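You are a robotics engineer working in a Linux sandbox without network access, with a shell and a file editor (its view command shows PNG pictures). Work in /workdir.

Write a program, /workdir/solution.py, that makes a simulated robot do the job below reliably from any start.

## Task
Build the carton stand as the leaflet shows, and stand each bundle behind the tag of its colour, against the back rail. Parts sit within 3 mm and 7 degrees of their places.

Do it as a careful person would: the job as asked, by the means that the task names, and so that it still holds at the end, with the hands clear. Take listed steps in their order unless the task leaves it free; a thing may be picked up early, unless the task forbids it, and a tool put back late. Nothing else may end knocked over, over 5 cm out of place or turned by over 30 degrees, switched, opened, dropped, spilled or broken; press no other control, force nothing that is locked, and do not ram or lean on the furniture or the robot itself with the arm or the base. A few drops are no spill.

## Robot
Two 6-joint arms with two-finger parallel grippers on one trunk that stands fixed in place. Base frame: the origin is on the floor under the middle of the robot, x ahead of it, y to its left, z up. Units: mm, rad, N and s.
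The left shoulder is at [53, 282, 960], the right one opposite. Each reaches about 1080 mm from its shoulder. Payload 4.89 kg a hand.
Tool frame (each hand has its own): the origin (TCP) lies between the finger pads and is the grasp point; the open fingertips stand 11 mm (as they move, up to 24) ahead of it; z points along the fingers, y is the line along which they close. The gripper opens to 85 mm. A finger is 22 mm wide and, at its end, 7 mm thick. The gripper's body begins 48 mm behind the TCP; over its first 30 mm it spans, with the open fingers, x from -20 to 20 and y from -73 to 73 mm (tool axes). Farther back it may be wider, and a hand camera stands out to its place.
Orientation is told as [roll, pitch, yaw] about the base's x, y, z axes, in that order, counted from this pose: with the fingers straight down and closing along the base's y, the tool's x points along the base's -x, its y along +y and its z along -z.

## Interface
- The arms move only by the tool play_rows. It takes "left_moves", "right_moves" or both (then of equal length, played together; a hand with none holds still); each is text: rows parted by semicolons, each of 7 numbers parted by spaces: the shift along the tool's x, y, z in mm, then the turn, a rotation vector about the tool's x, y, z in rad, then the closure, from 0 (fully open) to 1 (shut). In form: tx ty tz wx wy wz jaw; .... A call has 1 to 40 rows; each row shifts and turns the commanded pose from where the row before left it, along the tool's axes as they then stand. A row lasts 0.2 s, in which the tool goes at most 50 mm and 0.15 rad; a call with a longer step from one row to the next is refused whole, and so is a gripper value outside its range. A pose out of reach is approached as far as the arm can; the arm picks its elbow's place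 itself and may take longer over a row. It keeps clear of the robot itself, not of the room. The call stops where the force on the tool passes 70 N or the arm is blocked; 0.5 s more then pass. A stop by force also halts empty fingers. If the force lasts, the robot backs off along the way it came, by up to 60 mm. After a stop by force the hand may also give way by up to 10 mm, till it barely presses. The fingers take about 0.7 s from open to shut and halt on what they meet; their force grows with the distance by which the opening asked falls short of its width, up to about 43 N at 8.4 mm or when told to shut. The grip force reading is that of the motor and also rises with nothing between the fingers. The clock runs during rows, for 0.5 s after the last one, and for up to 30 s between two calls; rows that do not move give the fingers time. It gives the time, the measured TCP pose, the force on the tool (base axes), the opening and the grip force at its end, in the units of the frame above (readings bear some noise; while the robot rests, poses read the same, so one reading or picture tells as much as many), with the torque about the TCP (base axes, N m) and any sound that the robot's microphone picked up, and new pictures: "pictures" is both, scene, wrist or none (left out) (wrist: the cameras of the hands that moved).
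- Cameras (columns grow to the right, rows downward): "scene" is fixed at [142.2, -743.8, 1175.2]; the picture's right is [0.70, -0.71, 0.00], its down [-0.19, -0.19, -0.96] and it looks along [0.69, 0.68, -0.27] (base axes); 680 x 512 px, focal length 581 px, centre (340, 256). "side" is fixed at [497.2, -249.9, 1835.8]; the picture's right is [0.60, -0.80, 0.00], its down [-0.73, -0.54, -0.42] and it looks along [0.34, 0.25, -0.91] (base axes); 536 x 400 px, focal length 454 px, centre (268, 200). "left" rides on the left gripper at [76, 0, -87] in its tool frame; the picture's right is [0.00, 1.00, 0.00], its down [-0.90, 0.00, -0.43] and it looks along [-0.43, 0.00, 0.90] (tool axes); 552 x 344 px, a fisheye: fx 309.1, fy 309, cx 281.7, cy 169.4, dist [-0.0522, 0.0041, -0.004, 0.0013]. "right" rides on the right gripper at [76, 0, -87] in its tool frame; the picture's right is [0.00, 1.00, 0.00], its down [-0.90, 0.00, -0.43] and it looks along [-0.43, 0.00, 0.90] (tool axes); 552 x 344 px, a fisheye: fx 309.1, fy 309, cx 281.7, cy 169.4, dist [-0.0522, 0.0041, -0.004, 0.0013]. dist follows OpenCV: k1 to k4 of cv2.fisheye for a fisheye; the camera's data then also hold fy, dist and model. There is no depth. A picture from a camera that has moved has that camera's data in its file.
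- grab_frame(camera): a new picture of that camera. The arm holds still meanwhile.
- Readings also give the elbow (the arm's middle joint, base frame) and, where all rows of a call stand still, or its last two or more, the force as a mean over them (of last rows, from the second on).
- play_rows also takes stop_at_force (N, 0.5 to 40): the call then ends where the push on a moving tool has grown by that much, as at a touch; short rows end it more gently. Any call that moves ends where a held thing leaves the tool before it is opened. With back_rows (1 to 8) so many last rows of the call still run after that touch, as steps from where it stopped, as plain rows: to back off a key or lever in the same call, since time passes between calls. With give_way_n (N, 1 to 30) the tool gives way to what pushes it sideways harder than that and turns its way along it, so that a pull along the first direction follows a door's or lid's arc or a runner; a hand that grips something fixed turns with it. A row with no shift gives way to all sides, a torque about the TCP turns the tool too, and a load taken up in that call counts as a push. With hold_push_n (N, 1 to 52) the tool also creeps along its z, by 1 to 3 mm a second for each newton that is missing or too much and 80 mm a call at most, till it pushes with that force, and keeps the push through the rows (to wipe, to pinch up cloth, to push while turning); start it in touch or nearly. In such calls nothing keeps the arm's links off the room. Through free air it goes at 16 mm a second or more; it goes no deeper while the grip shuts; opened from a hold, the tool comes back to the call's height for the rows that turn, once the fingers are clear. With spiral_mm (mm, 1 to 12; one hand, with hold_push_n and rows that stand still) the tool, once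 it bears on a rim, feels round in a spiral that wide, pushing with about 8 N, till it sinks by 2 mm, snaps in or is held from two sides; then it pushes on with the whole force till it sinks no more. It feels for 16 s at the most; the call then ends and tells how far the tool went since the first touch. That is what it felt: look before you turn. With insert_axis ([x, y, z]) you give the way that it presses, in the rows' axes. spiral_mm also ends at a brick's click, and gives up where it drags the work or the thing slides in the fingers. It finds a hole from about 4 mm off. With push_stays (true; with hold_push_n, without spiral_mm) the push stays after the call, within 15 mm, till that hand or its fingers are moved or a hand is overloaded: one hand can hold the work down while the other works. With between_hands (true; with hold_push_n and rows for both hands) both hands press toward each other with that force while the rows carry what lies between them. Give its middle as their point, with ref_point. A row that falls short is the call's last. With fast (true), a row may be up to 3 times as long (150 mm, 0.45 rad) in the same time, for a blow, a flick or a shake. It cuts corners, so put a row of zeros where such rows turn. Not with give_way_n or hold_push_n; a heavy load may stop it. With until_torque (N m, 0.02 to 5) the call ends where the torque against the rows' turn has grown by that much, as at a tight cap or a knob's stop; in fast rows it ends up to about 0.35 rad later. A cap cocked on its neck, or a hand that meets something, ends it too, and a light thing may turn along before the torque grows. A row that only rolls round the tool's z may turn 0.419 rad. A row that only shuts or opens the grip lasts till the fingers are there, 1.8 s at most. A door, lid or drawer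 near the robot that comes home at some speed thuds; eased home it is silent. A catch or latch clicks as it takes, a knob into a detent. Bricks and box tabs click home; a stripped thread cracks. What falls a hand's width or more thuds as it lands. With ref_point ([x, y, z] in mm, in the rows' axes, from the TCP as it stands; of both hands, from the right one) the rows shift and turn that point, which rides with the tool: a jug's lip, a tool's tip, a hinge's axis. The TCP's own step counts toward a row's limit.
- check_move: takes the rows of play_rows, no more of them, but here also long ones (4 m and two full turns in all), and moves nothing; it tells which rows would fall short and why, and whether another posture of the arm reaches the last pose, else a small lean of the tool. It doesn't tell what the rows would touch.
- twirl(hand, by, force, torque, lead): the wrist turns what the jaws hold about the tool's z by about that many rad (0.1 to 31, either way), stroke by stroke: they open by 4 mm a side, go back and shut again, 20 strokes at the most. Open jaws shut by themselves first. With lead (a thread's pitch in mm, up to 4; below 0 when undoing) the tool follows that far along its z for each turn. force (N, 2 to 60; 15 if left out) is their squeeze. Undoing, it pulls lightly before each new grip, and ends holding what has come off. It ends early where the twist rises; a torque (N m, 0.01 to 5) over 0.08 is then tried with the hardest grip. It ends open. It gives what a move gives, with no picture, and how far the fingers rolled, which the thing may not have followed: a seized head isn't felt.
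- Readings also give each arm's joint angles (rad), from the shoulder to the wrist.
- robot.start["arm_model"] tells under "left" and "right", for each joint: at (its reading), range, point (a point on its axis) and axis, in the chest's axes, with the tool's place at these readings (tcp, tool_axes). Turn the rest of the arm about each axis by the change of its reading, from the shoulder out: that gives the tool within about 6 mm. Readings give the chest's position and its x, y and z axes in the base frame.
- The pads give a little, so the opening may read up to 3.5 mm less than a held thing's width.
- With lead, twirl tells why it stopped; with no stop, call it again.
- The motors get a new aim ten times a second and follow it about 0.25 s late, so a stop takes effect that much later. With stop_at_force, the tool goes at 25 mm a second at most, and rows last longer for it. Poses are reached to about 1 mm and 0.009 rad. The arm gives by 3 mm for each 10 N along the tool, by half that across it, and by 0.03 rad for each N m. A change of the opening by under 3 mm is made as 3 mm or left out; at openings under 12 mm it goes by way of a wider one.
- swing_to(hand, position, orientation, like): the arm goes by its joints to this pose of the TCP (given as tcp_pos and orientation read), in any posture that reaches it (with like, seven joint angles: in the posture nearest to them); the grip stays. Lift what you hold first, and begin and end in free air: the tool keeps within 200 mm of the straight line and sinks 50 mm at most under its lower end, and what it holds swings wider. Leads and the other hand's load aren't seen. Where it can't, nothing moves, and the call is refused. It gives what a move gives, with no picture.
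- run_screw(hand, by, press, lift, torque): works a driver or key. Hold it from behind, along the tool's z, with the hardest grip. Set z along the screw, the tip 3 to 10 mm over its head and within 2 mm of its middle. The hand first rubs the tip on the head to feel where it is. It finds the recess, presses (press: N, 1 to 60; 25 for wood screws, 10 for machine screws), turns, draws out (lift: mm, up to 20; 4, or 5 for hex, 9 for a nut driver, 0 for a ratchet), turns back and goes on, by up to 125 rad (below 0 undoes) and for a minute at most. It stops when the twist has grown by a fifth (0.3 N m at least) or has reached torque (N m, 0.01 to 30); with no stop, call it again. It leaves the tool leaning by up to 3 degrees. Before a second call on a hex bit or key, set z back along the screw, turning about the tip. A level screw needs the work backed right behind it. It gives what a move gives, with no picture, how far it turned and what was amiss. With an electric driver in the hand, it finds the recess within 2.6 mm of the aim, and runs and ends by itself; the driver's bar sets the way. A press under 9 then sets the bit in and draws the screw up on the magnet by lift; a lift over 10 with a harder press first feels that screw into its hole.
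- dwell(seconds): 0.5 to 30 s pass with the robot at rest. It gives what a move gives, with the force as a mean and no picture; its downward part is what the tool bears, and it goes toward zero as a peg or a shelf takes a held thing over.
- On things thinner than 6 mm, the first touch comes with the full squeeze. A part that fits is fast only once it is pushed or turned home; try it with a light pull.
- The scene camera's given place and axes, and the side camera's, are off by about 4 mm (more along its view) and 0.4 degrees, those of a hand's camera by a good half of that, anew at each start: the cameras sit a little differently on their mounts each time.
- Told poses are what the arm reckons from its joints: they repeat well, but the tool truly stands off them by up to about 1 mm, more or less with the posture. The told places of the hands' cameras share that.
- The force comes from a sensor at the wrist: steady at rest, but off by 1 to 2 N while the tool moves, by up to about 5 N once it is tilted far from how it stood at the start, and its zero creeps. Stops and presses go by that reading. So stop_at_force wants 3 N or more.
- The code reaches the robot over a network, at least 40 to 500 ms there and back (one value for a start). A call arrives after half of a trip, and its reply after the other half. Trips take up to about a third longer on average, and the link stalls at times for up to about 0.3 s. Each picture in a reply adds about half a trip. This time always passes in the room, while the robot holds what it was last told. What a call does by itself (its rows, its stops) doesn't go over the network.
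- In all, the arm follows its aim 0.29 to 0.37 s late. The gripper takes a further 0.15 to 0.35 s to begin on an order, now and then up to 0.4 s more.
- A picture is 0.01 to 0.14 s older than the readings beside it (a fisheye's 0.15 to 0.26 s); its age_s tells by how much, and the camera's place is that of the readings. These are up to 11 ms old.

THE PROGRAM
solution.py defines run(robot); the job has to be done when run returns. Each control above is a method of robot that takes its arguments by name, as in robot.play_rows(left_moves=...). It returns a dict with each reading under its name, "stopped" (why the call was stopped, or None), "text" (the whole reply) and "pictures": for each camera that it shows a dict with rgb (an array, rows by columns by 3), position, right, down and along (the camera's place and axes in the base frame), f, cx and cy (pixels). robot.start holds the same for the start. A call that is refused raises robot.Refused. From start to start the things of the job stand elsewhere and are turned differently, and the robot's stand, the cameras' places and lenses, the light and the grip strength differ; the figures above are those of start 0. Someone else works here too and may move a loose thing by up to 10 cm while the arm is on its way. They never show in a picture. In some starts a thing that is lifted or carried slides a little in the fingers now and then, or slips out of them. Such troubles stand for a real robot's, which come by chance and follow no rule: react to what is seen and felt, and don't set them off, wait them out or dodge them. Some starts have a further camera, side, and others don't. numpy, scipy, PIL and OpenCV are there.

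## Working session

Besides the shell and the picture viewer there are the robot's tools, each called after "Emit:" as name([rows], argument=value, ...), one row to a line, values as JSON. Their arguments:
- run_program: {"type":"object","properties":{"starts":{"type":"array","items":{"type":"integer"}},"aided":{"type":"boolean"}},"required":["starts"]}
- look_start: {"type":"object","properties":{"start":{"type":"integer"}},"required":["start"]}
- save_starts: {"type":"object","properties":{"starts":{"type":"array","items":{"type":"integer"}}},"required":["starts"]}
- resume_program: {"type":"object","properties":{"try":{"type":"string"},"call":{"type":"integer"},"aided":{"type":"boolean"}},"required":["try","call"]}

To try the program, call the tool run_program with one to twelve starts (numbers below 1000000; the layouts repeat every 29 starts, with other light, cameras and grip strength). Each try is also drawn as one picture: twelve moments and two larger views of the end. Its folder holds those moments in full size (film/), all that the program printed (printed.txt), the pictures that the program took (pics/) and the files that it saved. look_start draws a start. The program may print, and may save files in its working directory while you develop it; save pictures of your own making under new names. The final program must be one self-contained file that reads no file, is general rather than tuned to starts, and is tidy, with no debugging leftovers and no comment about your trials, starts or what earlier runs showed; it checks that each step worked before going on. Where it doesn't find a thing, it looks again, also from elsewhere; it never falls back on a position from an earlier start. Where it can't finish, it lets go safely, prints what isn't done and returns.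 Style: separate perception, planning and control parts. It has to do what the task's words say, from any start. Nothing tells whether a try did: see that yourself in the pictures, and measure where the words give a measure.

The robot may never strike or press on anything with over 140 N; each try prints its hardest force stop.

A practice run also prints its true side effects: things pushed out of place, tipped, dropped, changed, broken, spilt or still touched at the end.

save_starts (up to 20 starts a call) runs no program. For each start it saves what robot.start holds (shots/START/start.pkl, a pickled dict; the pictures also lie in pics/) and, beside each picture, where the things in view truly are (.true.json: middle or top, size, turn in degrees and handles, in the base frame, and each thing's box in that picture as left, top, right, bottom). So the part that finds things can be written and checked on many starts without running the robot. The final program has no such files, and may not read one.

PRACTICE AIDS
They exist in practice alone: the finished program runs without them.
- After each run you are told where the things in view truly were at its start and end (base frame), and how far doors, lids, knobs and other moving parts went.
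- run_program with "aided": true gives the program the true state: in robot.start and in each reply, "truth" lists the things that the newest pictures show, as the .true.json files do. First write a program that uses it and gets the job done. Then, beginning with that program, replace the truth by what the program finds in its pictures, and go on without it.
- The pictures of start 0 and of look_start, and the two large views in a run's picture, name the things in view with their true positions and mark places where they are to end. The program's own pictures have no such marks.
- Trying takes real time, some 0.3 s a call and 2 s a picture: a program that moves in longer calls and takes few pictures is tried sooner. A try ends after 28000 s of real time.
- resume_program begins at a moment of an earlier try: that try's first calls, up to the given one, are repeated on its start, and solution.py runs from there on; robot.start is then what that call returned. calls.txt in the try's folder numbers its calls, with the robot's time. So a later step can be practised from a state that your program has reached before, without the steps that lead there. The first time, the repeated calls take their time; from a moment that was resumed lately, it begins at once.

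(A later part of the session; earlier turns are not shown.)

```bash
cd /workdir && cat src/d_perception.py
```

```text
# ======================================================================================
# Perception
# ======================================================================================

# For each tint: the mix of red, green and blue that is high on it, and the least step that counts as an edge.
TINTS = {"yellow": ((0.6, 0.4, -1.0), 7.0), "bright": ((0.5, 0.5, 0.0), 12.0), "dark": ((-1.3, 0.0, 0.3), 12.0),
         "grey": ((-1.0, 0.0, 1.1), 7.0), "red": ((1.0, -1.25, 0.0), 8.0), "orange": ((1.0, -1.2, 0.0), 6.0),
         "green": ((-1.0, 1.0, 0.0), 9.0), "blue": ((-1.0, 0.0, 1.0), 10.0)}
HUES = {"yellow": (43, 10), "red": (2, 11), "orange": (25, 7), "green": (130, 35), "blue": (220, 25)}

# How far a fit may move a pose, as standard deviations of its twist.
STILL = np.array([0.8, 0.8, 0.5, 0.003, 0.003, 0.012])
RESTING = np.array([5, 5, 1.0, 0.006, 0.006, 0.1])
AT_ANY_HEIGHT = np.array([30, 30, 30, 0.005, 0.005, 0.2])
FREE = np.array([4, 4, 4, 0.08, 0.08, 0.08])
SEATED = np.array([1.0, 1.0, 0.6, 0.012, 0.012, 0.012])
RIDING = SEATED / 2
PINCHED = np.array([1.2, 0.6, 1.2, 0.005, 0.015, 0.005])
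SLIDING = np.array([5, 0.6, 5, 0.005, 0.12, 0.005])
ROLLING = np.array([0, 0, 0, 0.04, 0, 0])  # what a hoop has more, in its holes or between the pads
ARM_ERROR = np.array([0.6, 0.6, 0.6, 0.001, 0.001, 0.001])
MOUNT_ERROR = np.array([3, 3, 4, 0.006, 0.006, 0.006])
GLOOM = 45.0  # where the picture is darker, a missing edge tells nothing
BLOOM = 0.5  # pixels by which a whole outline may look too wide or too narrow
# How far edges are looked for, round by round, in mm.
NEAR, MIDDLING, FAR = (2, 1.5, 1), (5, 3, 2, 1.5, 1), (10, 6, 4, 2.5, 1.5, 1)


class Lens:
    """A camera's projection, in its own axes: right, down, along."""

    def __init__(self, picture):
        self.focal = np.array([picture["f"], picture.get("fy", picture["f"])])
        self.centre = np.array([picture["cx"], picture["cy"]])
        self.terms = np.r_[np.asarray(picture["dist"], float)[::-1], 1.0]
        self.size = np.array(picture["rgb"].shape[1::-1])

    def project(self, points):
        radius = np.hypot(points[..., 0], points[..., 1]) + 1e-9
        angle = np.minimum(np.arctan2(radius, points[..., 2]), 1.4)
        scale = angle * np.polyval(self.terms, angle ** 2) / radius
        return points[..., :2] * scale[..., None] * self.focal + self.centre

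    def shows(self, pixels, border=4):
        return ((pixels > border) & (pixels < self.size - 1 - border)).all(-1)


class View:
    """One picture of a hand camera, with the camera's pose and the robot's own parts in its way."""

    def __init__(self, picture, arm, arms):
        self.hand, self.lens = arm.hand, Lens(picture)
        axes = frame(np.array(picture["down"], float), np.array(picture["along"], float))
        self.pose = pose(picture["position"], axes) @ arm.camera_fix
        self.blind = Boxes.joined(other.boxes(with_camera=other is not arm) for other in arms)
        rgb = cv2.GaussianBlur(np.asarray(picture["rgb"], np.float32), (0, 0), 0.6)
        self.rgb = rgb * (150 / max(np.percentile(rgb[..., 1], 90), 30))
        self._channels, self._likeness = {}, {}

    def project(self, points):
        return self.lens.project(apply(inverse(self.pose), points))

    def channel(self, tint):
        if tint not in self._channels:
            self._channels[tint] = self.rgb @ np.float32(TINTS[tint][0])
        return self._channels[tint]

    def likeness(self, tint):
        """From 0 to about 1: how much each pixel looks like the tint."""
        if tint not in self._likeness:
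            hue, _, value = cv2.split(cv2.cvtColor(cv2.GaussianBlur(self.rgb, (0, 0), 0.8), cv2.COLOR_RGB2HSV))
            if tint in HUES:
                middle, width = HUES[tint]
                saturation = np.ptp(self.rgb, axis=2) / (value + 15)
                like = np.exp(-0.5 * (((hue - middle + 180) % 360 - 180) / width) ** 2) * (saturation - 0.15) / 0.4
                if tint in ("red", "orange"):
                    like *= np.clip((self.channel(tint) / (value + 15) - 0.02) / 0.15, 0, 1)
            elif tint == "grey":
                like = (2 * self.rgb[..., 2] - self.rgb[..., 0] - 60) / 100
            else:
                like = (cv2.morphologyEx(self.channel(tint), cv2.MORPH_TOPHAT, np.ones((17, 17))) - 15) / 60
            self._likeness[tint] = np.clip(like, 0, 1).astype(np.float32)
        return self._likeness[tint]


def sample(image, pixels):
    pixels = np.asarray(pixels, np.float32)
    return cv2.remap(image, pixels[..., 0], pixels[..., 1], cv2.INTER_LINEAR, borderMode=cv2.BORDER_REPLICATE)


# ---- Fitting shapes to edges ---------------------------------------------------------

Outline = namedtuple("Outline", "index points pixels tangent across slope crease")


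def outline(lens, camera, shape, where, blockers):
    """The shape's edge points that the camera sees.

    tangent and across are the edge's directions in the picture, slope is how far the point's
    picture moves across the edge, outward, as the point shifts. At a crease a top meets a side
    of the same tint, and only the light tells them apart.
    """
    eye, rotation, to_camera = camera[:3, 3], where[:3, :3], inverse(camera)
    points = apply(where, shape.points)
    along, outward, normals, beside = (axis @ rotation.T for axis in (shape.along, shape.outward, shape.normals, shape.beside))
    sight = unit(points - eye)
    wire, tip, fold = shape.forms == WIRE, shape.forms == TIP, shape.beside.any(1)
    outward[wire] = unit(np.cross(along[wire], sight[wire]))
    along[tip] = unit(np.cross(outward[tip], sight[tip]))
    outward[tip] = np.cross(sight[tip], along[tip])
    points[wire | tip] += WIRE_RADIUS * outward[wire | tip]
    pixels = lens.project(apply(to_camera, points))
    facing, facing_beside = -dot(normals, sight), -dot(beside, sight)
    crease = (facing_beside > 0.15) & ((normals - beside)[:, 2] > 0.6)
    seen = (wire | tip | ((facing > 0) & (crease | (facing_beside <= 0)))) & (abs(dot(along, sight)) < 0.95)
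    index = np.flatnonzero(seen & lens.shows(pixels))
    points, pixels, outward, crease = points[index], pixels[index], outward[index], crease[index]
    motion = (lens.project(apply(to_camera, points[:, None] + 0.1 * np.eye(3))) - pixels[:, None]) / 0.1
    tangent = unit(np.einsum("nji,nj->ni", motion, along[index]))
    across = tangent[:, ::-1] * [1, -1]
    across *= np.sign(np.einsum("ni,nji,nj->n", across, motion, outward))[:, None]
    slope = np.einsum("ni,nji->nj", across, motion)
    pitch = dot(slope, outward) + 1e-9
    inside = points - np.minimum(2.5 / pitch, 4)[:, None] * outward
    hidden = (blockers.grown(1.2).hides(eye, np.vstack([points, inside])).reshape(2, -1).any(0)
              | shape.boxes.at(where).grown(1.0).hides(eye, points - 16 * sight[index]))
    keep = ~hidden & ((pitch * shape.depths[index] > 2.5) | (fold[index] & ~crease))
    return Outline(*(column[keep] for column in (index, points, pixels, tangent, across, slope, crease)))


Edges = namedtuple("Edges", "points slope miss found scale")


def find_edges(view, camera, shape, where, blockers, reach):
    """Looks across each visible edge of the shape, reach mm to both sides, for that edge in the picture.

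    For each edge point: miss is how many pixels farther out the edge was found, found whether
    it was, and scale the pixels that 1 mm takes.
    """
    index, points, pixels, tangent, across, slope, crease = outline(view.lens, camera, shape, where, blockers)
    if not len(index):
        return Edges(points, slope, np.zeros(0), np.zeros(0, bool), np.zeros(0))
    scale = np.linalg.norm(slope, axis=1)
    span = np.clip(reach * scale, 2.0, 30.0)
    steps = np.arange(-np.ceil(span.max()) - 0.5, np.ceil(span.max()) + 0.6, 0.5)
    tints = np.where(crease, "bright", shape.tints[index])
    least = np.array([TINTS[tint][1] for tint in tints])

    def drops(origins):
        """By how much the tint falls off outward, at each step from the origins."""
        line = origins[:, None] + np.arange(steps[0] - 1, steps[-1] + 1.1, 0.5)[:, None] * across[:, None]
        profile = np.zeros(line.shape[:2])
        for tint in set(tints):
            rows = tints == tint
            profile[rows] = np.mean([sample(view.channel(tint), line[rows] + k * tangent[rows, None]) for k in (-1, 0, 1)], 0)
        return profile[:, :-4] - profile[:, 4:]

    drop = drops(pixels)
    strength = np.maximum(drop, 0)
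    if shape.wires:
        other_side = -drops(pixels - 2 * WIRE_RADIUS * scale[:, None] * across) * (shape.forms[index] == WIRE)[:, None]
        strength = np.sqrt(strength * (np.maximum(cv2.dilate(other_side, np.ones((1, 5))), 0) + least[:, None]))
    peaks = (drop[:, 1:-1] >= drop[:, :-2]) & (drop[:, 1:-1] > drop[:, 2:]) & (abs(steps[1:-1]) <= span[:, None])
    worth = peaks * strength[:, 1:-1] * np.exp(-0.5 * (steps[1:-1] / (0.8 * span[:, None])) ** 2)
    best, rows = worth.argmax(1) + 1, np.arange(len(index))
    before, top, after = (drop[rows, best + k] for k in (-1, 0, 1))
    miss = steps[best] + np.clip(0.25 * (after - before) / np.maximum(2 * top - before - after, 1e-6), -0.25, 0.25)
    found = (worth.max(1) > 0) & (top > least)
    lit = sample(view.rgb, pixels[:, None] + np.array([-2.5, 2.5])[:, None] * across[:, None]).max((1, 2)) > GLOOM
    return Edges(*(column[found | (lit & ~crease)] for column in (points, slope, miss, found, scale)))


def lever(edges, pivot):
    """How each edge point's picture moves with a twist along and about the pivot's axes."""
    return np.hstack([edges.slope @ pivot[:3, :3], np.cross(edges.points - pivot[:3, 3], edges.slope) @ pivot[:3, :3]])


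def support_of(rows, hits):
    """How well the edges that were found bear out a pose, from 0 to 1.

    It is their share of all visible edges, but less where those that tell of some one way of
    moving are missing, as the ends are for a rail that has slid along its length.
    """
    rows = rows / (np.linalg.norm(rows[:, :3], axis=1, keepdims=True) + 1e-9) * np.repeat([1, 0.008], 3)
    found, visible = (some.T @ some + 2 * np.eye(6) for some in (rows[hits], rows))
    return min(hits.sum() / max(len(hits), 1), 0.3 + np.linalg.eigvals(np.linalg.solve(visible, found)).real.min())


class Item:
    """A shape to be fitted: a first guess at its pose, and its leeway along and about the axes of a pivot."""

    def __init__(self, shape, guess, leeway, pivot=None, rides=False):
        self.shape, self.guess, self.leeway = shape, guess, leeway
        self.pivot = pose(apply(guess, shape.middle)) if pivot is None else pivot
        self.rides = rides  # whether it also moves with the first item of the fit

    def motion(self, twist):
        return self.pivot @ nudged(np.eye(4), twist) @ inverse(self.pivot)


Fit = namedtuple("Fit", "pose support count")


def fit(views, items, others, reaches, mounts=None):
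    """Fits the items' poses to the edges in the views, all together; gives a Fit for each.

    others are the boxes that may hide them. Each view's own pose gives by the arm's error. With
    mounts, a dict, the cameras' true places on the hands are fitted too and entered there. count
    is the number of visible edge points; the first item's include those of all that ride on it.
    """
    hands = sorted({view.hand for view in views}) if mounts is not None else []
    leeway = np.concatenate([item.leeway for item in items] + [ARM_ERROR] * len(views) + [MOUNT_ERROR] * len(hands))
    state = np.zeros((len(leeway) // 6, 6))
    for reach in (*reaches, None):
        motions = [item.motion(twist) for item, twist in zip(items, state)]
        motions = [motions[0] @ motion if item.rides else motion for item, motion in zip(items, motions)]
        poses = [motion @ item.guess for item, motion in zip(items, motions)]
        bodies = [item.shape.boxes.at(where) for item, where in zip(items, poses)]
        normal, pull = np.diag(leeway ** -2.0), -state.ravel() / leeway ** 2
        levers, hits = [[] for _ in items], [[] for _ in items]
        for (v, view), (i, item) in itertools.product(enumerate(views, len(items)), enumerate(items)):
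            m = len(items) + len(views) + hands.index(view.hand) if hands else None
            camera = (view.pose @ nudged(np.eye(4), state[m]) if hands else view.pose) @ nudged(np.eye(4), state[v])
            blockers = Boxes.joined([others, view.blind, *bodies[:i], *bodies[i + 1:]])
            edges = find_edges(view, camera, item.shape, poses[i], blockers, reach or 1)
            rows = np.zeros((len(edges.miss), *state.shape))
            rows[:, [v, m] if hands else [v]] = -lever(edges, camera)[:, None]
            for k in (i, 0) if item.rides else (i,):
                rows[:, k] = lever(edges, motions[k] @ items[k].pivot)
                levers[k].append(rows[:, k])
                hits[k].append(edges.found & (abs(edges.miss) < np.maximum(0.8 * edges.scale, 1.2)))
            rows = rows.reshape(len(rows), state.size)
            width = np.maximum(0.4 * (reach or 1) * edges.scale, 0.8)
            weight = edges.found / (1 + (edges.miss / width) ** 2) ** 2
            weighted = rows.T * weight
            weighted -= np.outer(weighted.sum(1), weight) / (weight.sum() + BLOOM ** -2)
            normal += weighted @ rows
            pull += weighted @ edges.miss
        if reach:
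            state += np.linalg.solve(normal, pull).reshape(-1, 6)
    if hands:
        mounts.update({hand: nudged(np.eye(4), twist) for hand, twist in zip(hands, state[-len(hands):])})
    return [Fit(where, support_of(np.vstack(levers[i]), np.concatenate(hits[i])), sum(map(len, hits[i])))
            for i, where in enumerate(poses)]


def likeliest(views, trials, others):
    """Makes each trial, (items, reaches), till one fits well; a later one counts only if it is clearly better."""
    best, best_worth = None, -1
    for items, reaches in trials:
        fits = fit(views, items, others, reaches)
        worth = (fits[0].support + fits[-1].support) / 2
        if worth > best_worth + 0.05:
            best, best_worth = fits, worth
        if best_worth > 0.92:
            break
    return best


def convincing(result):
    return result.count >= 30 and result.support >= 0.68


def refuted(result):
    return result.count >= 30 and result.support < 0.5


def clearest(views, shape, where, blockers):
    """The few views that show the shape at this pose best."""
    def shown(view):
        return np.linalg.norm(outline(view.lens, view.pose, shape, where, Boxes.joined([blockers, view.blind])).slope)

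    return sorted(views, key=shown)[-4:]


# ---- Searching -----------------------------------------------------------------------

def top_pattern(shape, heading, cell):
    """The upright shape from above as a template that sums to zero, and the height of what it shows."""
    rotation = turn(heading * Z)
    tops = [corners @ rotation.T for corners, normal in shape.faces if normal[2] > 0.9]
< truncated lines 282-314 >
...eshgrid(xs, ys), np.full((len(ys), len(xs)), origin_z + height)], -1)
    total, weights = np.zeros((2, *plane.shape[:2]), np.float32)
    for view in views:
        pixels = view.project(plane)
        coarse, hiding = plane[::4, ::4], Boxes.joined([view.blind, others]).grown(1.2)
        hidden = np.array([hiding.hides(view.pose[:3, 3], row) for row in coarse], np.float32)
        clear = cv2.resize(hidden, plane.shape[1::-1]) < 0.1
        weight = view.lens.shows(pixels) * clear * (300 / np.linalg.norm(plane - view.pose[:3, 3], axis=2)) ** 2
        total += weight * sample(view.likeness(shape.tint), pixels)
        weights += weight
    flat = (total + 0.03 * total.sum() / max(weights.sum(), 1e-6)) / (weights + 0.03)
    step = {"base": 5, "rail": 3, "tag": 12}.get(shape.kind, 6) * DEG
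    headings = np.arange(0, np.pi / 2 if shape.kind == "base" else np.pi, step)
    scores = np.array([cv2.matchTemplate(flat.astype(np.float32), top_pattern(shape, heading, cell)[0], cv2.TM_CCORR)
                       for heading in headings])
    best, which = scores.max(0), scores.argmax(0)
    guesses = []
    while len(guesses) < count and best.max() > 0.08:
        row, column = np.unravel_index(best.argmax(), best.shape)
        guesses.append(pose((xs[column + pad], ys[row + pad], origin_z), turn(headings[which[row, column]] * Z)))
        cv2.circle(best, (int(column), int(row)), int(14 / cell), 0, -1)
    return guesses


def tinted_cells(views, tint, cells, others):
    """For a block of points in space: which have the tint in all the views that see them."""
    likeness, shown = [], []
    for view in views:
        pixels = view.project(cells.reshape(-1, *cells.shape[2:]))
        shown.append(view.lens.shows(pixels).ravel())
        likeness.append(sample(view.likeness(tint), pixels).ravel() * shown[-1])
    likely = np.flatnonzero(np.sum(likeness, 0) > 0.2 * np.maximum(np.sum(shown, 0), 3))
    likeness, shown, points = np.array(likeness)[:, likely], np.array(shown)[:, likely], cells.reshape(-1, 3)[likely]
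    for view, row in zip(views, shown):
        hiding = Boxes.joined([view.blind, others]).grown(1.2)
        for first in range(0, len(points), 1000):
            row[first:first + 1000] &= ~hiding.hides(view.pose[:3, 3], points[first:first + 1000])
    count = shown.sum(0)
    tinted = np.zeros(cells.shape[:3], bool)
    tinted.flat[likely] = (count >= 2) & (np.exp((shown * np.log(likeness + 0.1)).sum(0) / (count + 1e-9)) > 0.35 + 0.3 / (count + 1))
    return tinted


def search_fallen(views, shape, spot, level, others, cell=3.0):
    """First guesses at the shape's pose, best first, however it may lie round this spot.

    Poses are drawn by chance through the space that has the shape's tint, and the best are bred on.
    """
    size = np.array([130, 130, 56])
    corner = np.r_[spot[:2] - cell * size[:2] / 2, level - cell / 2]
    tinted = tinted_cells(views, shape.tint, corner + cell * np.indices(size).transpose(1, 2, 3, 0), others)
    tinted = np.pad(tinted[1:-1, 1:-1, 1:-1], 1)
    if tinted.sum() < 10:
        return []
    distance, chance = distance_transform_edt(~tinted) * cell, np.random.default_rng(0)
    some = chance.choice(np.flatnonzero(shape.tints == shape.tint), 40, replace=False)
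    off = np.cross(shape.along, Y)[some] if shape.wires else 0.75 * (shape.outward + shape.normals)[some]
    core = shape.points[some] - shape.middle - (0 if shape.wires else 2 * off)
    probes = np.vstack([core, core + 10 * off])

    def scores(middles, rotations, blur):
        at = (middles[:, None] + probes @ rotations.transpose(0, 2, 1) - corner) / cell
        inner, outer = np.split(distance[tuple(np.clip(np.round(at).astype(int), 0, size - 1).transpose(2, 0, 1))], 2, 1)
        return (np.exp(-0.5 * (inner / blur) ** 2) * (at[:, :len(core), 2] > -1)).mean(1) - 0.5 * (outer == 0).mean(1)

    draws = 80000
    rotations = Rotation.from_quat(chance.normal(size=(draws, 4))).as_matrix()
    middles = corner + cell * chance.choice(np.argwhere(tinted), draws) - np.einsum("nij,nj->ni", rotations, chance.choice(core, draws))
    worth = scores(middles, rotations, 8)
    for blur, keep in ((8, 1200), (7, 800), (6, 500), (5, 300), (4, 200), (3, 150), (2.5, 100), (2, 60), (2, 60)):
        best = np.argsort(-worth)[:keep].repeat(30)
        twists = chance.normal(0, 0.7 * blur, (len(best), 6)) * chance.random((len(best), 1))
        middles = middles[best] + twists[:, :3]
        rotations = Rotation.from_rotvec(twists[:, 3:] / core.std(0).max() / 1.5).as_matrix() @ rotations[best]
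        worth = scores(middles, rotations, blur)
        best = worth.reshape(keep, 30).argmax(1) + 30 * np.arange(keep)
        middles, rotations, worth = middles[best], rotations[best], worth[best]
    guesses = []
    for k in np.argsort(-worth):
        guess = pose(middles[k], rotations[k]) @ pose(-shape.middle)
        if all(np.linalg.norm(apply(guess, shape.points[some])[:, None] - apply(other, shape.points), axis=2).min(1).max() > 5
               for other in guesses):
            guesses.append(guess)
    return guesses[:8]


# ---- Keeping track of the parts ------------------------------------------------------

def resting(shape, where, level):
    """The nearest pose in which the shape lies flat on a top at this level."""
    axis = np.argmax(abs(where[2, :3]))
    up = where[:3, axis] * np.sign(where[2, axis])
    flat = pose(where[:3, 3], turn(unit(np.cross(up, Z)) * np.arccos(min(up[2], 1))) @ where[:3, :3])
    return shifted(flat, (level - shape.boxes.at(flat).corners()[..., 2].min()) * Z)


def holder_at(scene, part, where):
    """The piece of holder round a part, if at this pose it stands in one."""
    floor = scene.level + HOLDER_FLOOR
    on_base = abs(apply(inverse(scene.base.pose), where[:3, 3])[:2]).max() < BASE_HALF
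    if part.kind not in HOLDER_PIECES or on_base or where[2, 2] < 0.98 or abs(where[2, 3] - floor) > 5:
        return None
    return Boxes.spanning(HOLDER_PIECES[part.kind]).at(resting(part.shape, where, floor))


def note(scene, part, where):
    """Notes where a part is; one that all but lies flat on the board, the base or its holder's floor is taken to."""
    on_base, holder = inverse(scene.base.pose) @ where, holder_at(scene, part, where)
    part.pose, part.lost_at = where, None
    part.seat = on_base if any(close(on_base, place, 8, 10 * DEG) for place in part.places) else None
    part.holder = holder or part.holder
    for height in () if part.seat is not None else (HOLDER_FLOOR,) if holder else (0, BASE_THICKNESS):
        flat = resting(part.shape, where, scene.level + height)
        if close(where, flat, 2.0, 1.5 * DEG):
            part.pose = flat


def right_way_up(shape, where, views, blockers):
    """Of the two ways in which a box can lie here: that with a tag's letter where it belongs, else the more upright."""
    ways = [where, where @ pose(2 * shape.middle, turn(np.pi * X))] if shape.kind != "hoop" else [where]
    merits = np.array([way[2, 2] for way in ways])
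    for view in views if shape.kind == "tag" else ():
        facing = unit(apply(inverse(where), view.pose[:3, 3]))[0]
        letter = [(np.sign(facing) * TAG_SIZE[0] / 2, y, LETTER_HEIGHT + z) for y in range(-8, 9, 2) for z in range(-6, 7, 2)]
        patches = np.array([apply(way, letter) for way in ways])
        hidden = Boxes.joined([blockers, view.blind]).hides(view.pose[:3, 3], patches.reshape(-1, 3))
        if not hidden.any() and view.lens.shows(view.project(patches)).all():
            merits += abs(facing) * sample(view.rgb, view.project(patches)).min(2).mean(1) / 3
    return ways[merits.argmax()]


def fit_part(scene, part, views, guess, trials):
    """Fits one part by itself; trials are (leeway, reaches), the likeliest first."""
    others = Boxes.joined([scene.solids(without=[part]), holder_at(scene, part, guess) or Boxes()])
    trials = [([Item(part.shape, guess, leeway)], reaches) for leeway, reaches in trials]
    return likeliest(clearest(views, part.shape, guess, others), trials, others)[0]


def track(scene, part, views):
    """Brings a part's pose up to date, or takes it as lost where the views show that it is no longer there."""
    result = fit_part(scene, part, views, part.pose, ((STILL, NEAR), (RESTING, FAR), (FREE, FAR)))
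    if refuted(result):
        part.lose()
    elif convincing(result) and (part.seat is None or not close(result.pose, part.pose, 2.5, 3 * DEG)):
        note(scene, part, result.pose)


def stand_items(scene, where, leeway, without=None):
    """The base at this pose, with the parts that sit in it."""
    return [Item(scene.base.shape, where, leeway)] + [Item(part.shape, where @ part.seat, RIDING, rides=True)
                                                      for part in scene.seated() if part is not without]


def round_stand(scene, without=None):
    return scene.solids(without=[scene.base, *scene.seated(), without])


def track_stand(scene, views):
    """Brings the base's pose up to date; False where the views show that it is no longer there."""
    base = scene.base
    trials = [(stand_items(scene, base.pose, leeway), reaches) for leeway, reaches in ((STILL, NEAR), (RESTING, FAR))]
    result = likeliest(clearest(views, base.shape, base.pose, Boxes()), trials, round_stand(scene))[0]
    if convincing(result):
        scene.set_base(resting(base.shape, result.pose, scene.level))
    return not refuted(result)


def fit_by_stand(scene, part, views, guesses):
    """Fits a part together with the stand, so that the cameras' own errors cancel; gives its pose or None.

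    guesses are (item, reaches) for the part, the likeliest first.
    """
    base = scene.base
    trials = [(stand_items(scene, base.pose, STILL if reaches is not FAR else RESTING, part) + [item], reaches)
              for item, reaches in guesses]
    stand, *_, result = likeliest(views, trials, round_stand(scene, part))
    if refuted(stand) or not convincing(result):
        return None
    scene.set_base(resting(base.shape, stand.pose, scene.level))
    return base.pose @ inverse(stand.pose) @ result.pose


def guesses_in_hand(arm):
    """How the held part may lie: as it was gripped, slid between the pads, or swung round in them."""
    part, rolling = arm.held, ROLLING * (arm.held.kind == "hoop")
    pivot = part.pose @ arm.grip.site
    swings = [0.2 * Y, -0.2 * Y, 0.45 * Y, -0.45 * Y] + [0.3 * X, -0.3 * X] * (part.kind == "hoop")
    poses = [part.pose] + [pivot @ pose(rotation=turn(swing)) @ inverse(arm.grip.site) for swing in swings]
    return [(Item(part.shape, part.pose, PINCHED + rolling / 2, pivot), NEAR)] + [
        (Item(part.shape, where, SLIDING + 3 * rolling, pivot), FAR) for where in poses]


def guesses_in_place(scene, part, place):
    """How a part may lie that was let go in this place: seated, or caught on the way."""
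    where = scene.base.pose @ place
    pivot = where @ pose(ENTRY_DEPTH[part.kind] / 2 * Z)
    return [(Item(part.shape, where, SEATED + ROLLING * (part.kind == "hoop"), pivot), MIDDLING),
            (Item(part.shape, where, FREE), FAR)]


def locate_base(scene, views, levels, area):
    """Searches the area for the base, on a top near one of these levels; tells whether it was found."""
    shape, others, fits = scene.base.shape, round_stand(scene), []
    for level in levels:
        for guess in search_upright(views, shape, level, area, 1, others):
            rough = fit(views, [Item(shape, guess, AT_ANY_HEIGHT)], others, (16, 12, 8, 6))[0].pose
            for quarter in range(4):
                turned = rough @ pose(rotation=turn(quarter * np.pi / 2 * Z))
                fits.append(fit(views, stand_items(scene, turned, AT_ANY_HEIGHT), others, FAR[1:])[0])
    best = max(filter(convincing, fits), key=lambda result: result.support, default=None)
    if best is None or best.support < 0.8:
        return False
    scene.level = scene.level or best.pose[2, 3] - BASE_THICKNESS
    scene.set_base(resting(shape, best.pose, scene.level))
    return True


def calibrate(scene, views):
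    """Finds how the cameras truly sit on the hands, from views of the base; tells whether they showed it."""
    base, mounts = scene.base, {}
    result = fit(views, [Item(base.shape, base.pose, AT_ANY_HEIGHT)], Boxes(), (8, 6, 4, 3, 2, 1.5, 1), mounts)[0]
    if result.support < 0.8:
        return False
    for hand, mount in mounts.items():
        scene.arms[hand].camera_fix = scene.arms[hand].camera_fix @ mount
    scene.level = result.pose[2, 3] - BASE_THICKNESS
    scene.set_base(resting(base.shape, result.pose, scene.level))
    return True


def locate(scene, parts, views):
    """Searches for these parts, which look alike: in their places, fallen, or upright on the board or in their holder."""
    def taken():
        return Boxes.joined(part.boxes().grown(2) for part in scene.located()[1:])

    def accept(result):
        if waiting and shape.boxes.at(result.pose).distance_to(taken()) > -5:
            part = waiting.pop(0)
            note(scene, part, right_way_up(shape, result.pose, views, scene.solids(without=[part])))

    shape, waiting, doubtful = parts[0].shape, list(parts), []
    lost = [part for part in parts if part.lost_at is not None]
    x, y = scene.base.pose[:2, 3]
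    level = scene.level + (HOLDER_FLOOR if shape.kind in HOLDER_PIECES else 0)
    guesses = [(scene.base.pose @ place, FREE / 2) for part in lost[:1] for place in part.places[::2]]
    guesses += [(guess, FREE) for part in lost for guess in search_fallen(views, shape, part.lost_at, scene.level, scene.solids())]
    guesses += [(guess, RESTING) for guess in search_upright(views, shape, level, (x - 330, x + 230, y - 560, y + 560),
                                                             30 if shape.kind == "hoop" else 8, taken())]
    for guess, leeway in guesses:
        if waiting and shape.boxes.at(guess).distance_to(taken()) > -7:
            result = fit_part(scene, waiting[0], views, guess, ((leeway, FAR),))
            if result.support > 0.85 and result.count > 100:
                accept(result)
            elif convincing(result) and result.count > 60:
                doubtful.append(result)
    for result in sorted(doubtful, key=lambda result: -result.support * result.count ** 0.25):
        accept(result)


def take_stock(scene, views):
    """Searches the views for the parts that are missing; tags come last, as the bands have their colours."""
    groups = [[part] for part in (*scene.bundles[::-1], scene.rail)] + [scene.hoops]
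    for step in (groups, [[tag] for tag in scene.tags]):
        known = -1
        while known < len(scene.located()) and (step is groups or all(part.pose is not None for part in scene.bundles)):
            known = len(scene.located())
            for group in step:
                missing = [part for part in group if part.pose is None]
                if missing:
                    locate(scene, missing, views)
```

```bash
cd /workdir && sed -n 276,318p src/d_perception.py; cat src/e_planning.py
```

```text
# ---- Searching -----------------------------------------------------------------------

def top_pattern(shape, heading, cell):
    """The upright shape from above as a template that sums to zero, and the height of what it shows."""
    rotation = turn(heading * Z)
    tops = [corners @ rotation.T for corners, normal in shape.faces if normal[2] > 0.9]
    wires = [ends @ rotation.T for ends in shape.wires]
    height = max(piece[:, 2].max() for piece in tops + wires)
    rim = 50 if shape.kind == "base" else 10
    half = int((np.linalg.norm(shape.boxes.corners()[..., :2], axis=-1).max() + 1.5 * rim) / cell)
    inside, body = np.zeros((2, 2 * half + 1, 2 * half + 1), np.uint8)

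    def pixels(points):
        return np.round((points[:, :2] / cell + half) * 16).astype(np.int32)

    for corners in tops:
        cv2.fillConvexPoly(inside, pixels(corners), 1, shift=4)
    for ends in wires:
        if ends[:, 2].min() > height - 2:
            cv2.polylines(inside, [pixels(ends)], False, 1, max(1, int(2 * WIRE_RADIUS / cell) - 1), shift=4)
    for corners in shape.boxes.corners():
        cv2.fillConvexPoly(body, cv2.convexHull(pixels(corners @ rotation.T)), 1, shift=4)
    ring = int(rim / cell) * 2 + 1
    outside = cv2.dilate(body, np.ones((ring, ring), np.uint8)) * (1 - inside)
    return (inside / inside.sum() - outside / outside.sum()).astype(np.float32), height


def search_upright(views, shape, level, area, count, others):
    """First guesses at the shape's pose, best first, where it stands upright on a top at this level.

    area is (x0, x1, y0, y1). The views are laid flat at the height of the shape's top and compared
    with its pattern at every heading.
    """
    cell = {"base": 4.0, "rail": 3.0, "bundle": 3.0}.get(shape.kind, 2.0)
    origin_z = level - shape.boxes.corners()[..., 2].min()
    template, height = top_pattern(shape, 0, cell)
    pad = len(template) // 2
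    xs, ys = (np.arange(low - pad * cell, high + pad * cell, cell) for low, high in (area[:2], area[2:]))
    plane = np.stack([*np.meshgrid(xs, ys), np.full((len(ys), len(xs)), origin_z + height)], -1)
    total, weights = np.zeros((2, *plane.shape[:2]), np.float32)
    for view in views:
        pixels = view.project(plane)
        coarse, hiding = plane[::4, ::4], Boxes.joined([view.blind, others]).grown(1.2)
# ======================================================================================
# Planning
# ======================================================================================

REACH = 814.0  # the longest stretch that the arm is sent to
CLEAR, SNUG = 10.0, 1.5  # the room kept while travelling, and the least room on a straight way in or out
PAD_DEPTH = 11.0  # a grip's point lies this far behind the fingertips
SIGHT = turn(-13 * DEG * Y) @ Z  # the middle of what the camera sees past the fingers, in tool axes


def in_reach(hand, tool, spare=0.0):
    stand = posture(hand, tool)
    return 330 < stand.stretch < REACH - spare and stand.bend > 0.5 + spare / 100 and abs(stand.roll) < 3.0 - spare / 50


class Space:
    """The room that one arm has among the things that it must not touch."""

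    def __init__(self, hand, *solids):
        self.hand, self.solids = hand, Boxes.joined(solids)

    def room(self, tool, gap, load=Boxes()):
        if not in_reach(self.hand, tool):
            return -np.inf
        return Boxes.joined([body_boxes(self.hand, tool, gap), load.at(tool)]).distance_to(self.solids)


def space_of(scene, arm):
    """The arm's space as things stand now, with the other arm in it."""
    return Space(arm.hand, scene.solids(without=[arm.held]), scene.fence, scene.other(arm).boxes().grown(CLEAR))


# ---- Paths ---------------------------------------------------------------------------

def rest_pose(scene, hand):
    height = scene.level + TALLEST + 120
    return pose((500, 0.8 * SHOULDERS[hand][1], height), FINGERS_DOWN)


def raised(hand, tool, height):
    """The pose lifted to this height, and drawn in as far as the arm's reach asks."""
    tool = shifted(tool, max(0, height - tool[2, 3]) * Z)
    inward = unit((SHOULDERS[hand] - tool[:3, 3]) * [1, 1, 0])
    while posture(hand, tool).stretch > REACH - 3:
        tool = shifted(tool, 5 * inward)
    return tool


def unwound(hand, a, b):
    """Poses after a, up to b, between which the last joint keeps within its range."""
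    first, last = posture(hand, a).roll, posture(hand, b).roll
    if abs(last - first) < 2.6:
        return [b]
    middle = pose((a[:3, 3] + b[:3, 3]) / 2, frame(a[:3, 1], a[:3, 2] + b[:3, 2]))
    return [middle @ pose(rotation=turn(((first + last) / 2 - posture(hand, middle).roll) * Z)), b]


def passable(space, corners, gap, load):
    """Whether the straight ways between the poses keep clear; close to a tight end they may be as tight."""
    ends = [(tool[:3, 3], space.room(tool, gap, load) - 1) for tool in (corners[0], corners[-1])]
    for a, b in zip(corners, corners[1:]):
        distance, angle = gap_between(a, b)
        for share in np.linspace(0, 1, int(max(distance / 10, angle / 0.06)) + 2)[1:]:
            tool = between(a, b, share)
            needed = min(CLEAR - 1, *(max(room, -5) + 0.1 * np.linalg.norm(tool[:3, 3] - end) for end, room in ends))
            if space.room(tool, gap, load) < needed:
                return False
    return True


def leading_through(hand, corners):
    return [corners[0]] + [tool for a, b in zip(corners, corners[1:]) for tool in unwound(hand, a, b)]


def plain_route(space, start, goal, gap, load):
    """The straight way, or the lowest clear way up, across and down; None where there is none."""
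    heights = min(start[2, 3], goal[2, 3]) + np.array([20, 40, 60, 85, 110, 140, 180, 230])
    for way in [[]] + [[raised(space.hand, start, height), raised(space.hand, goal, height)] for height in heights]:
        corners = leading_through(space.hand, [start, *way, goal])
        if passable(space, corners, gap, load):
            return corners
    return None


def winding_route(space, start, goal, gap, load):
    """Grows clear ways from both ends, mostly upward and toward the robot, until two of them meet."""
    chance = np.random.default_rng(0)
    trees = [[start]], [[goal]]
    for attempt in range(500):
        own, other = trees[attempt % 2], trees[1 - attempt % 2]
        way = own[chance.integers(len(own))]
        step = nudged(way[-1], chance.normal((-30, 0, 25, 0, 0, 0), (45, 45, 30, 0.12, 0.12, 0.2)) * chance.uniform(0.3, 1.5))
        if space.room(step, gap, load) < CLEAR or not passable(space, [way[-1], step], gap, load):
            continue
        own.append(way + [step])
        nearest = min(other, key=lambda way: np.linalg.norm((way[-1] - step)[:3, 3]))
        link = leading_through(space.hand, [step, nearest[-1]])
        if passable(space, link, gap, load):
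            corners = way + link + nearest[-2::-1]
            return corners[::-1] if attempt % 2 else corners
    return None


def route(scene, arm, goals, finder):
    """The corners of a clear way to the first of the goals that the finder gets to, or None."""
    space, load = space_of(scene, arm), arm.load()
    for goal in goals:
        corners = space.room(goal, arm.gap, load) > 0 and finder(space, arm.tool, goal, arm.gap, load)
        if corners:
            return corners[1:]
    return None


def way_out(space, tool, direction, gap, least, load=None):
    """The tightest spot on the straight way out from the pose, and the pose at which all comes free."""
    tightest = np.inf
    for distance in range(0, 200, 10):
        at = shifted(tool, distance * direction)
        room = space.room(at, gap)
        tightest = min(tightest, room)
        if tightest < least:
            break
        if (distance >= 50 and room >= CLEAR) if load is None else space.room(at, gap, load) >= CLEAR:
            return tightest, at
    return -np.inf, None


# ---- Grasps --------------------------------------------------------------------------

Access = namedtuple("Access", "room opening free lifted")
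Transfer = namedtuple("Transfer", "cost part hand grip place pick put")


def grip_sites(part):
    """Where the part may be gripped: the point between the pads, the closing axis, the width and a cost."""
    if part.kind == "hoop":
        return [((x, 0, HOOP_BAR), turn(rolled * DEG * X) @ Y, 6.0, (x / 15) ** 2 + abs(rolled) / 8)
                for x in (0, 15, -15) for rolled in (0, 15, -15, 30, -30)]
    if part.kind == "tag":
        point = (0, 0, TAG_SIZE[2] - 9)
        return [(point, X, TAG_SIZE[0], 0), (point, Y, TAG_SIZE[1], 3)]
    if part.kind == "rail":
        return [((0, y, RAIL_SIZE[2] - 7), X, RAIL_SIZE[0], (y / 50) ** 2) for y in np.arange(-104, 105, 13)]
    height = BUNDLE_SIZES[part.shape.tint][1]
    return [((x, 0, height - depth), Y, BUNDLE_THICKNESS, (x / 25) ** 2 + cost)
            for x in (0, 15, -15, 30, -30, 45, -45) for depth, cost in ((13, 0), (7, 1.5))]


def grips(part):
    """Each grip site with the fingers coming from each side, and the camera on either side of them."""
    for (point, axis, width, cost), angle, side in itertools.product(grip_sites(part), range(-60, 61, 10), (1, -1)):
        pointing = turn(angle * DEG * axis) @ unit(axis[2] * axis - Z)
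        tool = pose(point - (fingertip(width) - PAD_DEPTH) * pointing, frame(side * axis, pointing))
        yield Grip(inverse(tool), width, cost)


def strain(hand, tool, spare=4):
    """A cost for how awkward a pose is for the arm."""
    if not in_reach(hand, tool, spare):
        return np.inf
    stand = posture(hand, tool)
    return 4 * (1 + tool[2, 2]) + max(0, stand.stretch - 780) / 30 + (stand.roll / np.pi) ** 2


def access(space, shape, where, grip, least):
    """How the gripper gets to and from the shape at this pose, empty and holding it, or None."""
    tool = where @ inverse(grip.in_hand)
    held_room, lifted = way_out(space, tool, Z, grip.width, least, shape.boxes.at(grip.in_hand))
    if lifted is None:
        return None
    beside, best = Space(space.hand, space.solids, shape.boxes.at(where)), None
    for margin, direction in itertools.product((9, 5.5, 3.5, 2.5), (-tool[:3, 2], Z)):
        if best is None or margin > best.room + 0.3:
            room, free = way_out(beside, tool, direction, grip.width + 2 * margin, least)
            if free is not None and (best is None or room > best.room):
                best = Access(min(room, held_room), grip.width + 2 * margin, free, lifted)
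    return best


def drop_off_poses(part, place):
    """Where the part may be let go for this place, each with a cost.

    Where the arm can't hold it upright there, the rail or a tag may lean, entered only as far as
    its play allows; let go, it slides home.
    """
    poses = [(place, 0)]
    if part.kind in ("rail", "tag"):
        for lean, side, axis in itertools.product((4, 6, 8, 10, 12, 14), (1, -1), (Y,) if part.kind == "rail" else (X, Y)):
            entered = min(8.0, 0.8 / np.tan(lean * DEG)) * Z
            leaning = pose(entered / 2, turn(side * lean * DEG * axis)) @ pose(-entered / 2)
            poses.append((shifted(place, ENTRY_DEPTH[part.kind] * Z - entered) @ leaning, 6 + lean))
    return poses


def plan_transfer(scene, part, places):
    """The best way for one hand to take the part to one of the places, or None.

    A part that a hand holds already stays in that grip, and the plan has no pick.
    """
    holding = [(arm.hand, Grip(arm.in_hand, arm.gap, 0)) for arm in scene.arms.values() if arm.held is part]
    drop_offs = [(drop_off, cost + gap_between(part.pose, scene.base.pose @ place)[1])
                 for place in places for drop_off, cost in drop_off_poses(part, place)]
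    options = []
    for hand, grip in holding or itertools.product(HANDS, grips(part)):
        out_of_hand = inverse(grip.in_hand)
        pick_cost = 0 if holding else grip.cost + strain(hand, part.pose @ out_of_hand)
        for drop_off, cost in drop_offs if pick_cost < np.inf else ():
            cost += pick_cost + strain(hand, scene.base.pose @ drop_off @ out_of_hand, spare=0 if holding else 4)
            options += [(cost, hand, grip, drop_off)] if cost < np.inf else []
    spaces = {hand: Space(hand, scene.solids(without=[part]), scene.fence) for hand in HANDS}
    plans = []
    for cost, hand, grip, place in sorted(options, key=lambda option: option[0]):
        if plans and (len(plans) >= 12 or cost + 2.5 > min(plan.cost for plan in plans)):
            break
        put = access(spaces[hand], part.shape, scene.base.pose @ place, grip, least=-SNUG if holding else SNUG)
        pick = put if holding or not put else access(spaces[hand], part.shape, part.pose, grip, least=SNUG)
        if pick:
            cost += sum(12 / max(each.room, 1) for each in (pick, put))
            plans.append(Transfer(cost, part, hand, grip, place, None if holding else pick, put))
    return min(plans, key=lambda plan: plan.cost, default=None)


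# ---- Viewpoints ----------------------------------------------------------------------

def viewpoints(hand, target, distances):
    turns = itertools.product(range(-180, 180, 30), range(-45, 61, 15), (-30, 0, 30))
    for (yaw, pitch, lean), distance in itertools.product(turns, distances):
        rotation = turn(yaw * DEG * Z) @ turn(-pitch * DEG * Y) @ turn(lean * DEG * X) @ FINGERS_DOWN
        tool = pose(target - rotation @ (CAMERA_ON_TOOL[:3, 3] + distance * SIGHT), rotation)
        if tool[2, 2] < -0.45 and in_reach(hand, tool, spare=10):
            yield tool


def best_viewpoints(space, arm, candidates, badness):
    """The few best of the tool's poses by their badness and the way there, best first."""
    def travel(tool):
        rolled = posture(arm.hand, tool).roll - posture(arm.hand, arm.tool).roll
        return np.linalg.norm((tool - arm.tool)[:3, 3]) / 400 + np.linalg.norm((tool - arm.tool)[:3, 2]) + abs(rolled) / 3

    rated = []
    for cost, tool in sorted(((travel(tool), tool) for tool in candidates), key=lambda pair: pair[0]):
        if len(rated) >= 8 and cost + 0.6 > min(total for total, _ in rated):
            break
        if space.room(tool, arm.gap) >= 2 * CLEAR:
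            rated.append((cost + badness(tool), tool))
    return [tool for _, tool in sorted(rated, key=lambda pair: pair[0])[:8]]


def knowledge(arm, tool, shape, where, blockers):
    """What a picture from this pose of the tool would tell of the shape's pose, as a normal matrix."""
    hiding = Boxes.joined([blockers, body_boxes(arm.hand, tool, arm.gap, with_camera=False)])
    rows = lever(outline(arm.lens, tool @ CAMERA_ON_TOOL, shape, where, hiding), pose(where[:3, 3]))
    return rows.T @ rows


def doubt(normal, leeway):
    """How far off, in mm, a pose would be that is known this well."""
    variances = np.diag(np.linalg.inv(normal + np.diag(leeway ** -2.0)))
    return np.sqrt(variances @ [1, 1, 1, 40 ** 2, 40 ** 2, 40 ** 2])


def watching_poses(scene, watcher, part, passing):
    """Poses from which the free hand sees both the base and the part, best first.

    They leave the other hand room to go through the passing poses.
    """
    worker, base = scene.other(watcher), scene.base
    in_the_way = [body_boxes(worker.hand, tool, worker.gap).grown(CLEAR) for tool in (worker.tool, *passing)]
    space = Space(watcher.hand, scene.solids(), scene.fence, *in_the_way)
    before_part = Boxes.joined([scene.solids(without=[part]), worker.boxes()])
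    before_base = Boxes.joined([scene.solids(without=[base]), worker.boxes()])
    own = knowledge(worker, worker.tool, part.shape, part.pose, scene.solids(without=[part]))

    def badness(tool):
        of_part = knowledge(watcher, tool, part.shape, part.pose, before_part)
        of_base = knowledge(watcher, tool, base.shape, base.pose, before_base)
        return 4 * doubt(own + of_part, FREE) + doubt(of_part, FREE) + 4 * doubt(of_base, RESTING)

    target = apply(part.pose, part.shape.middle / 2)
    return best_viewpoints(space, watcher, [watcher.tool, *viewpoints(watcher.hand, target, (200, 260, 330))], badness)
```

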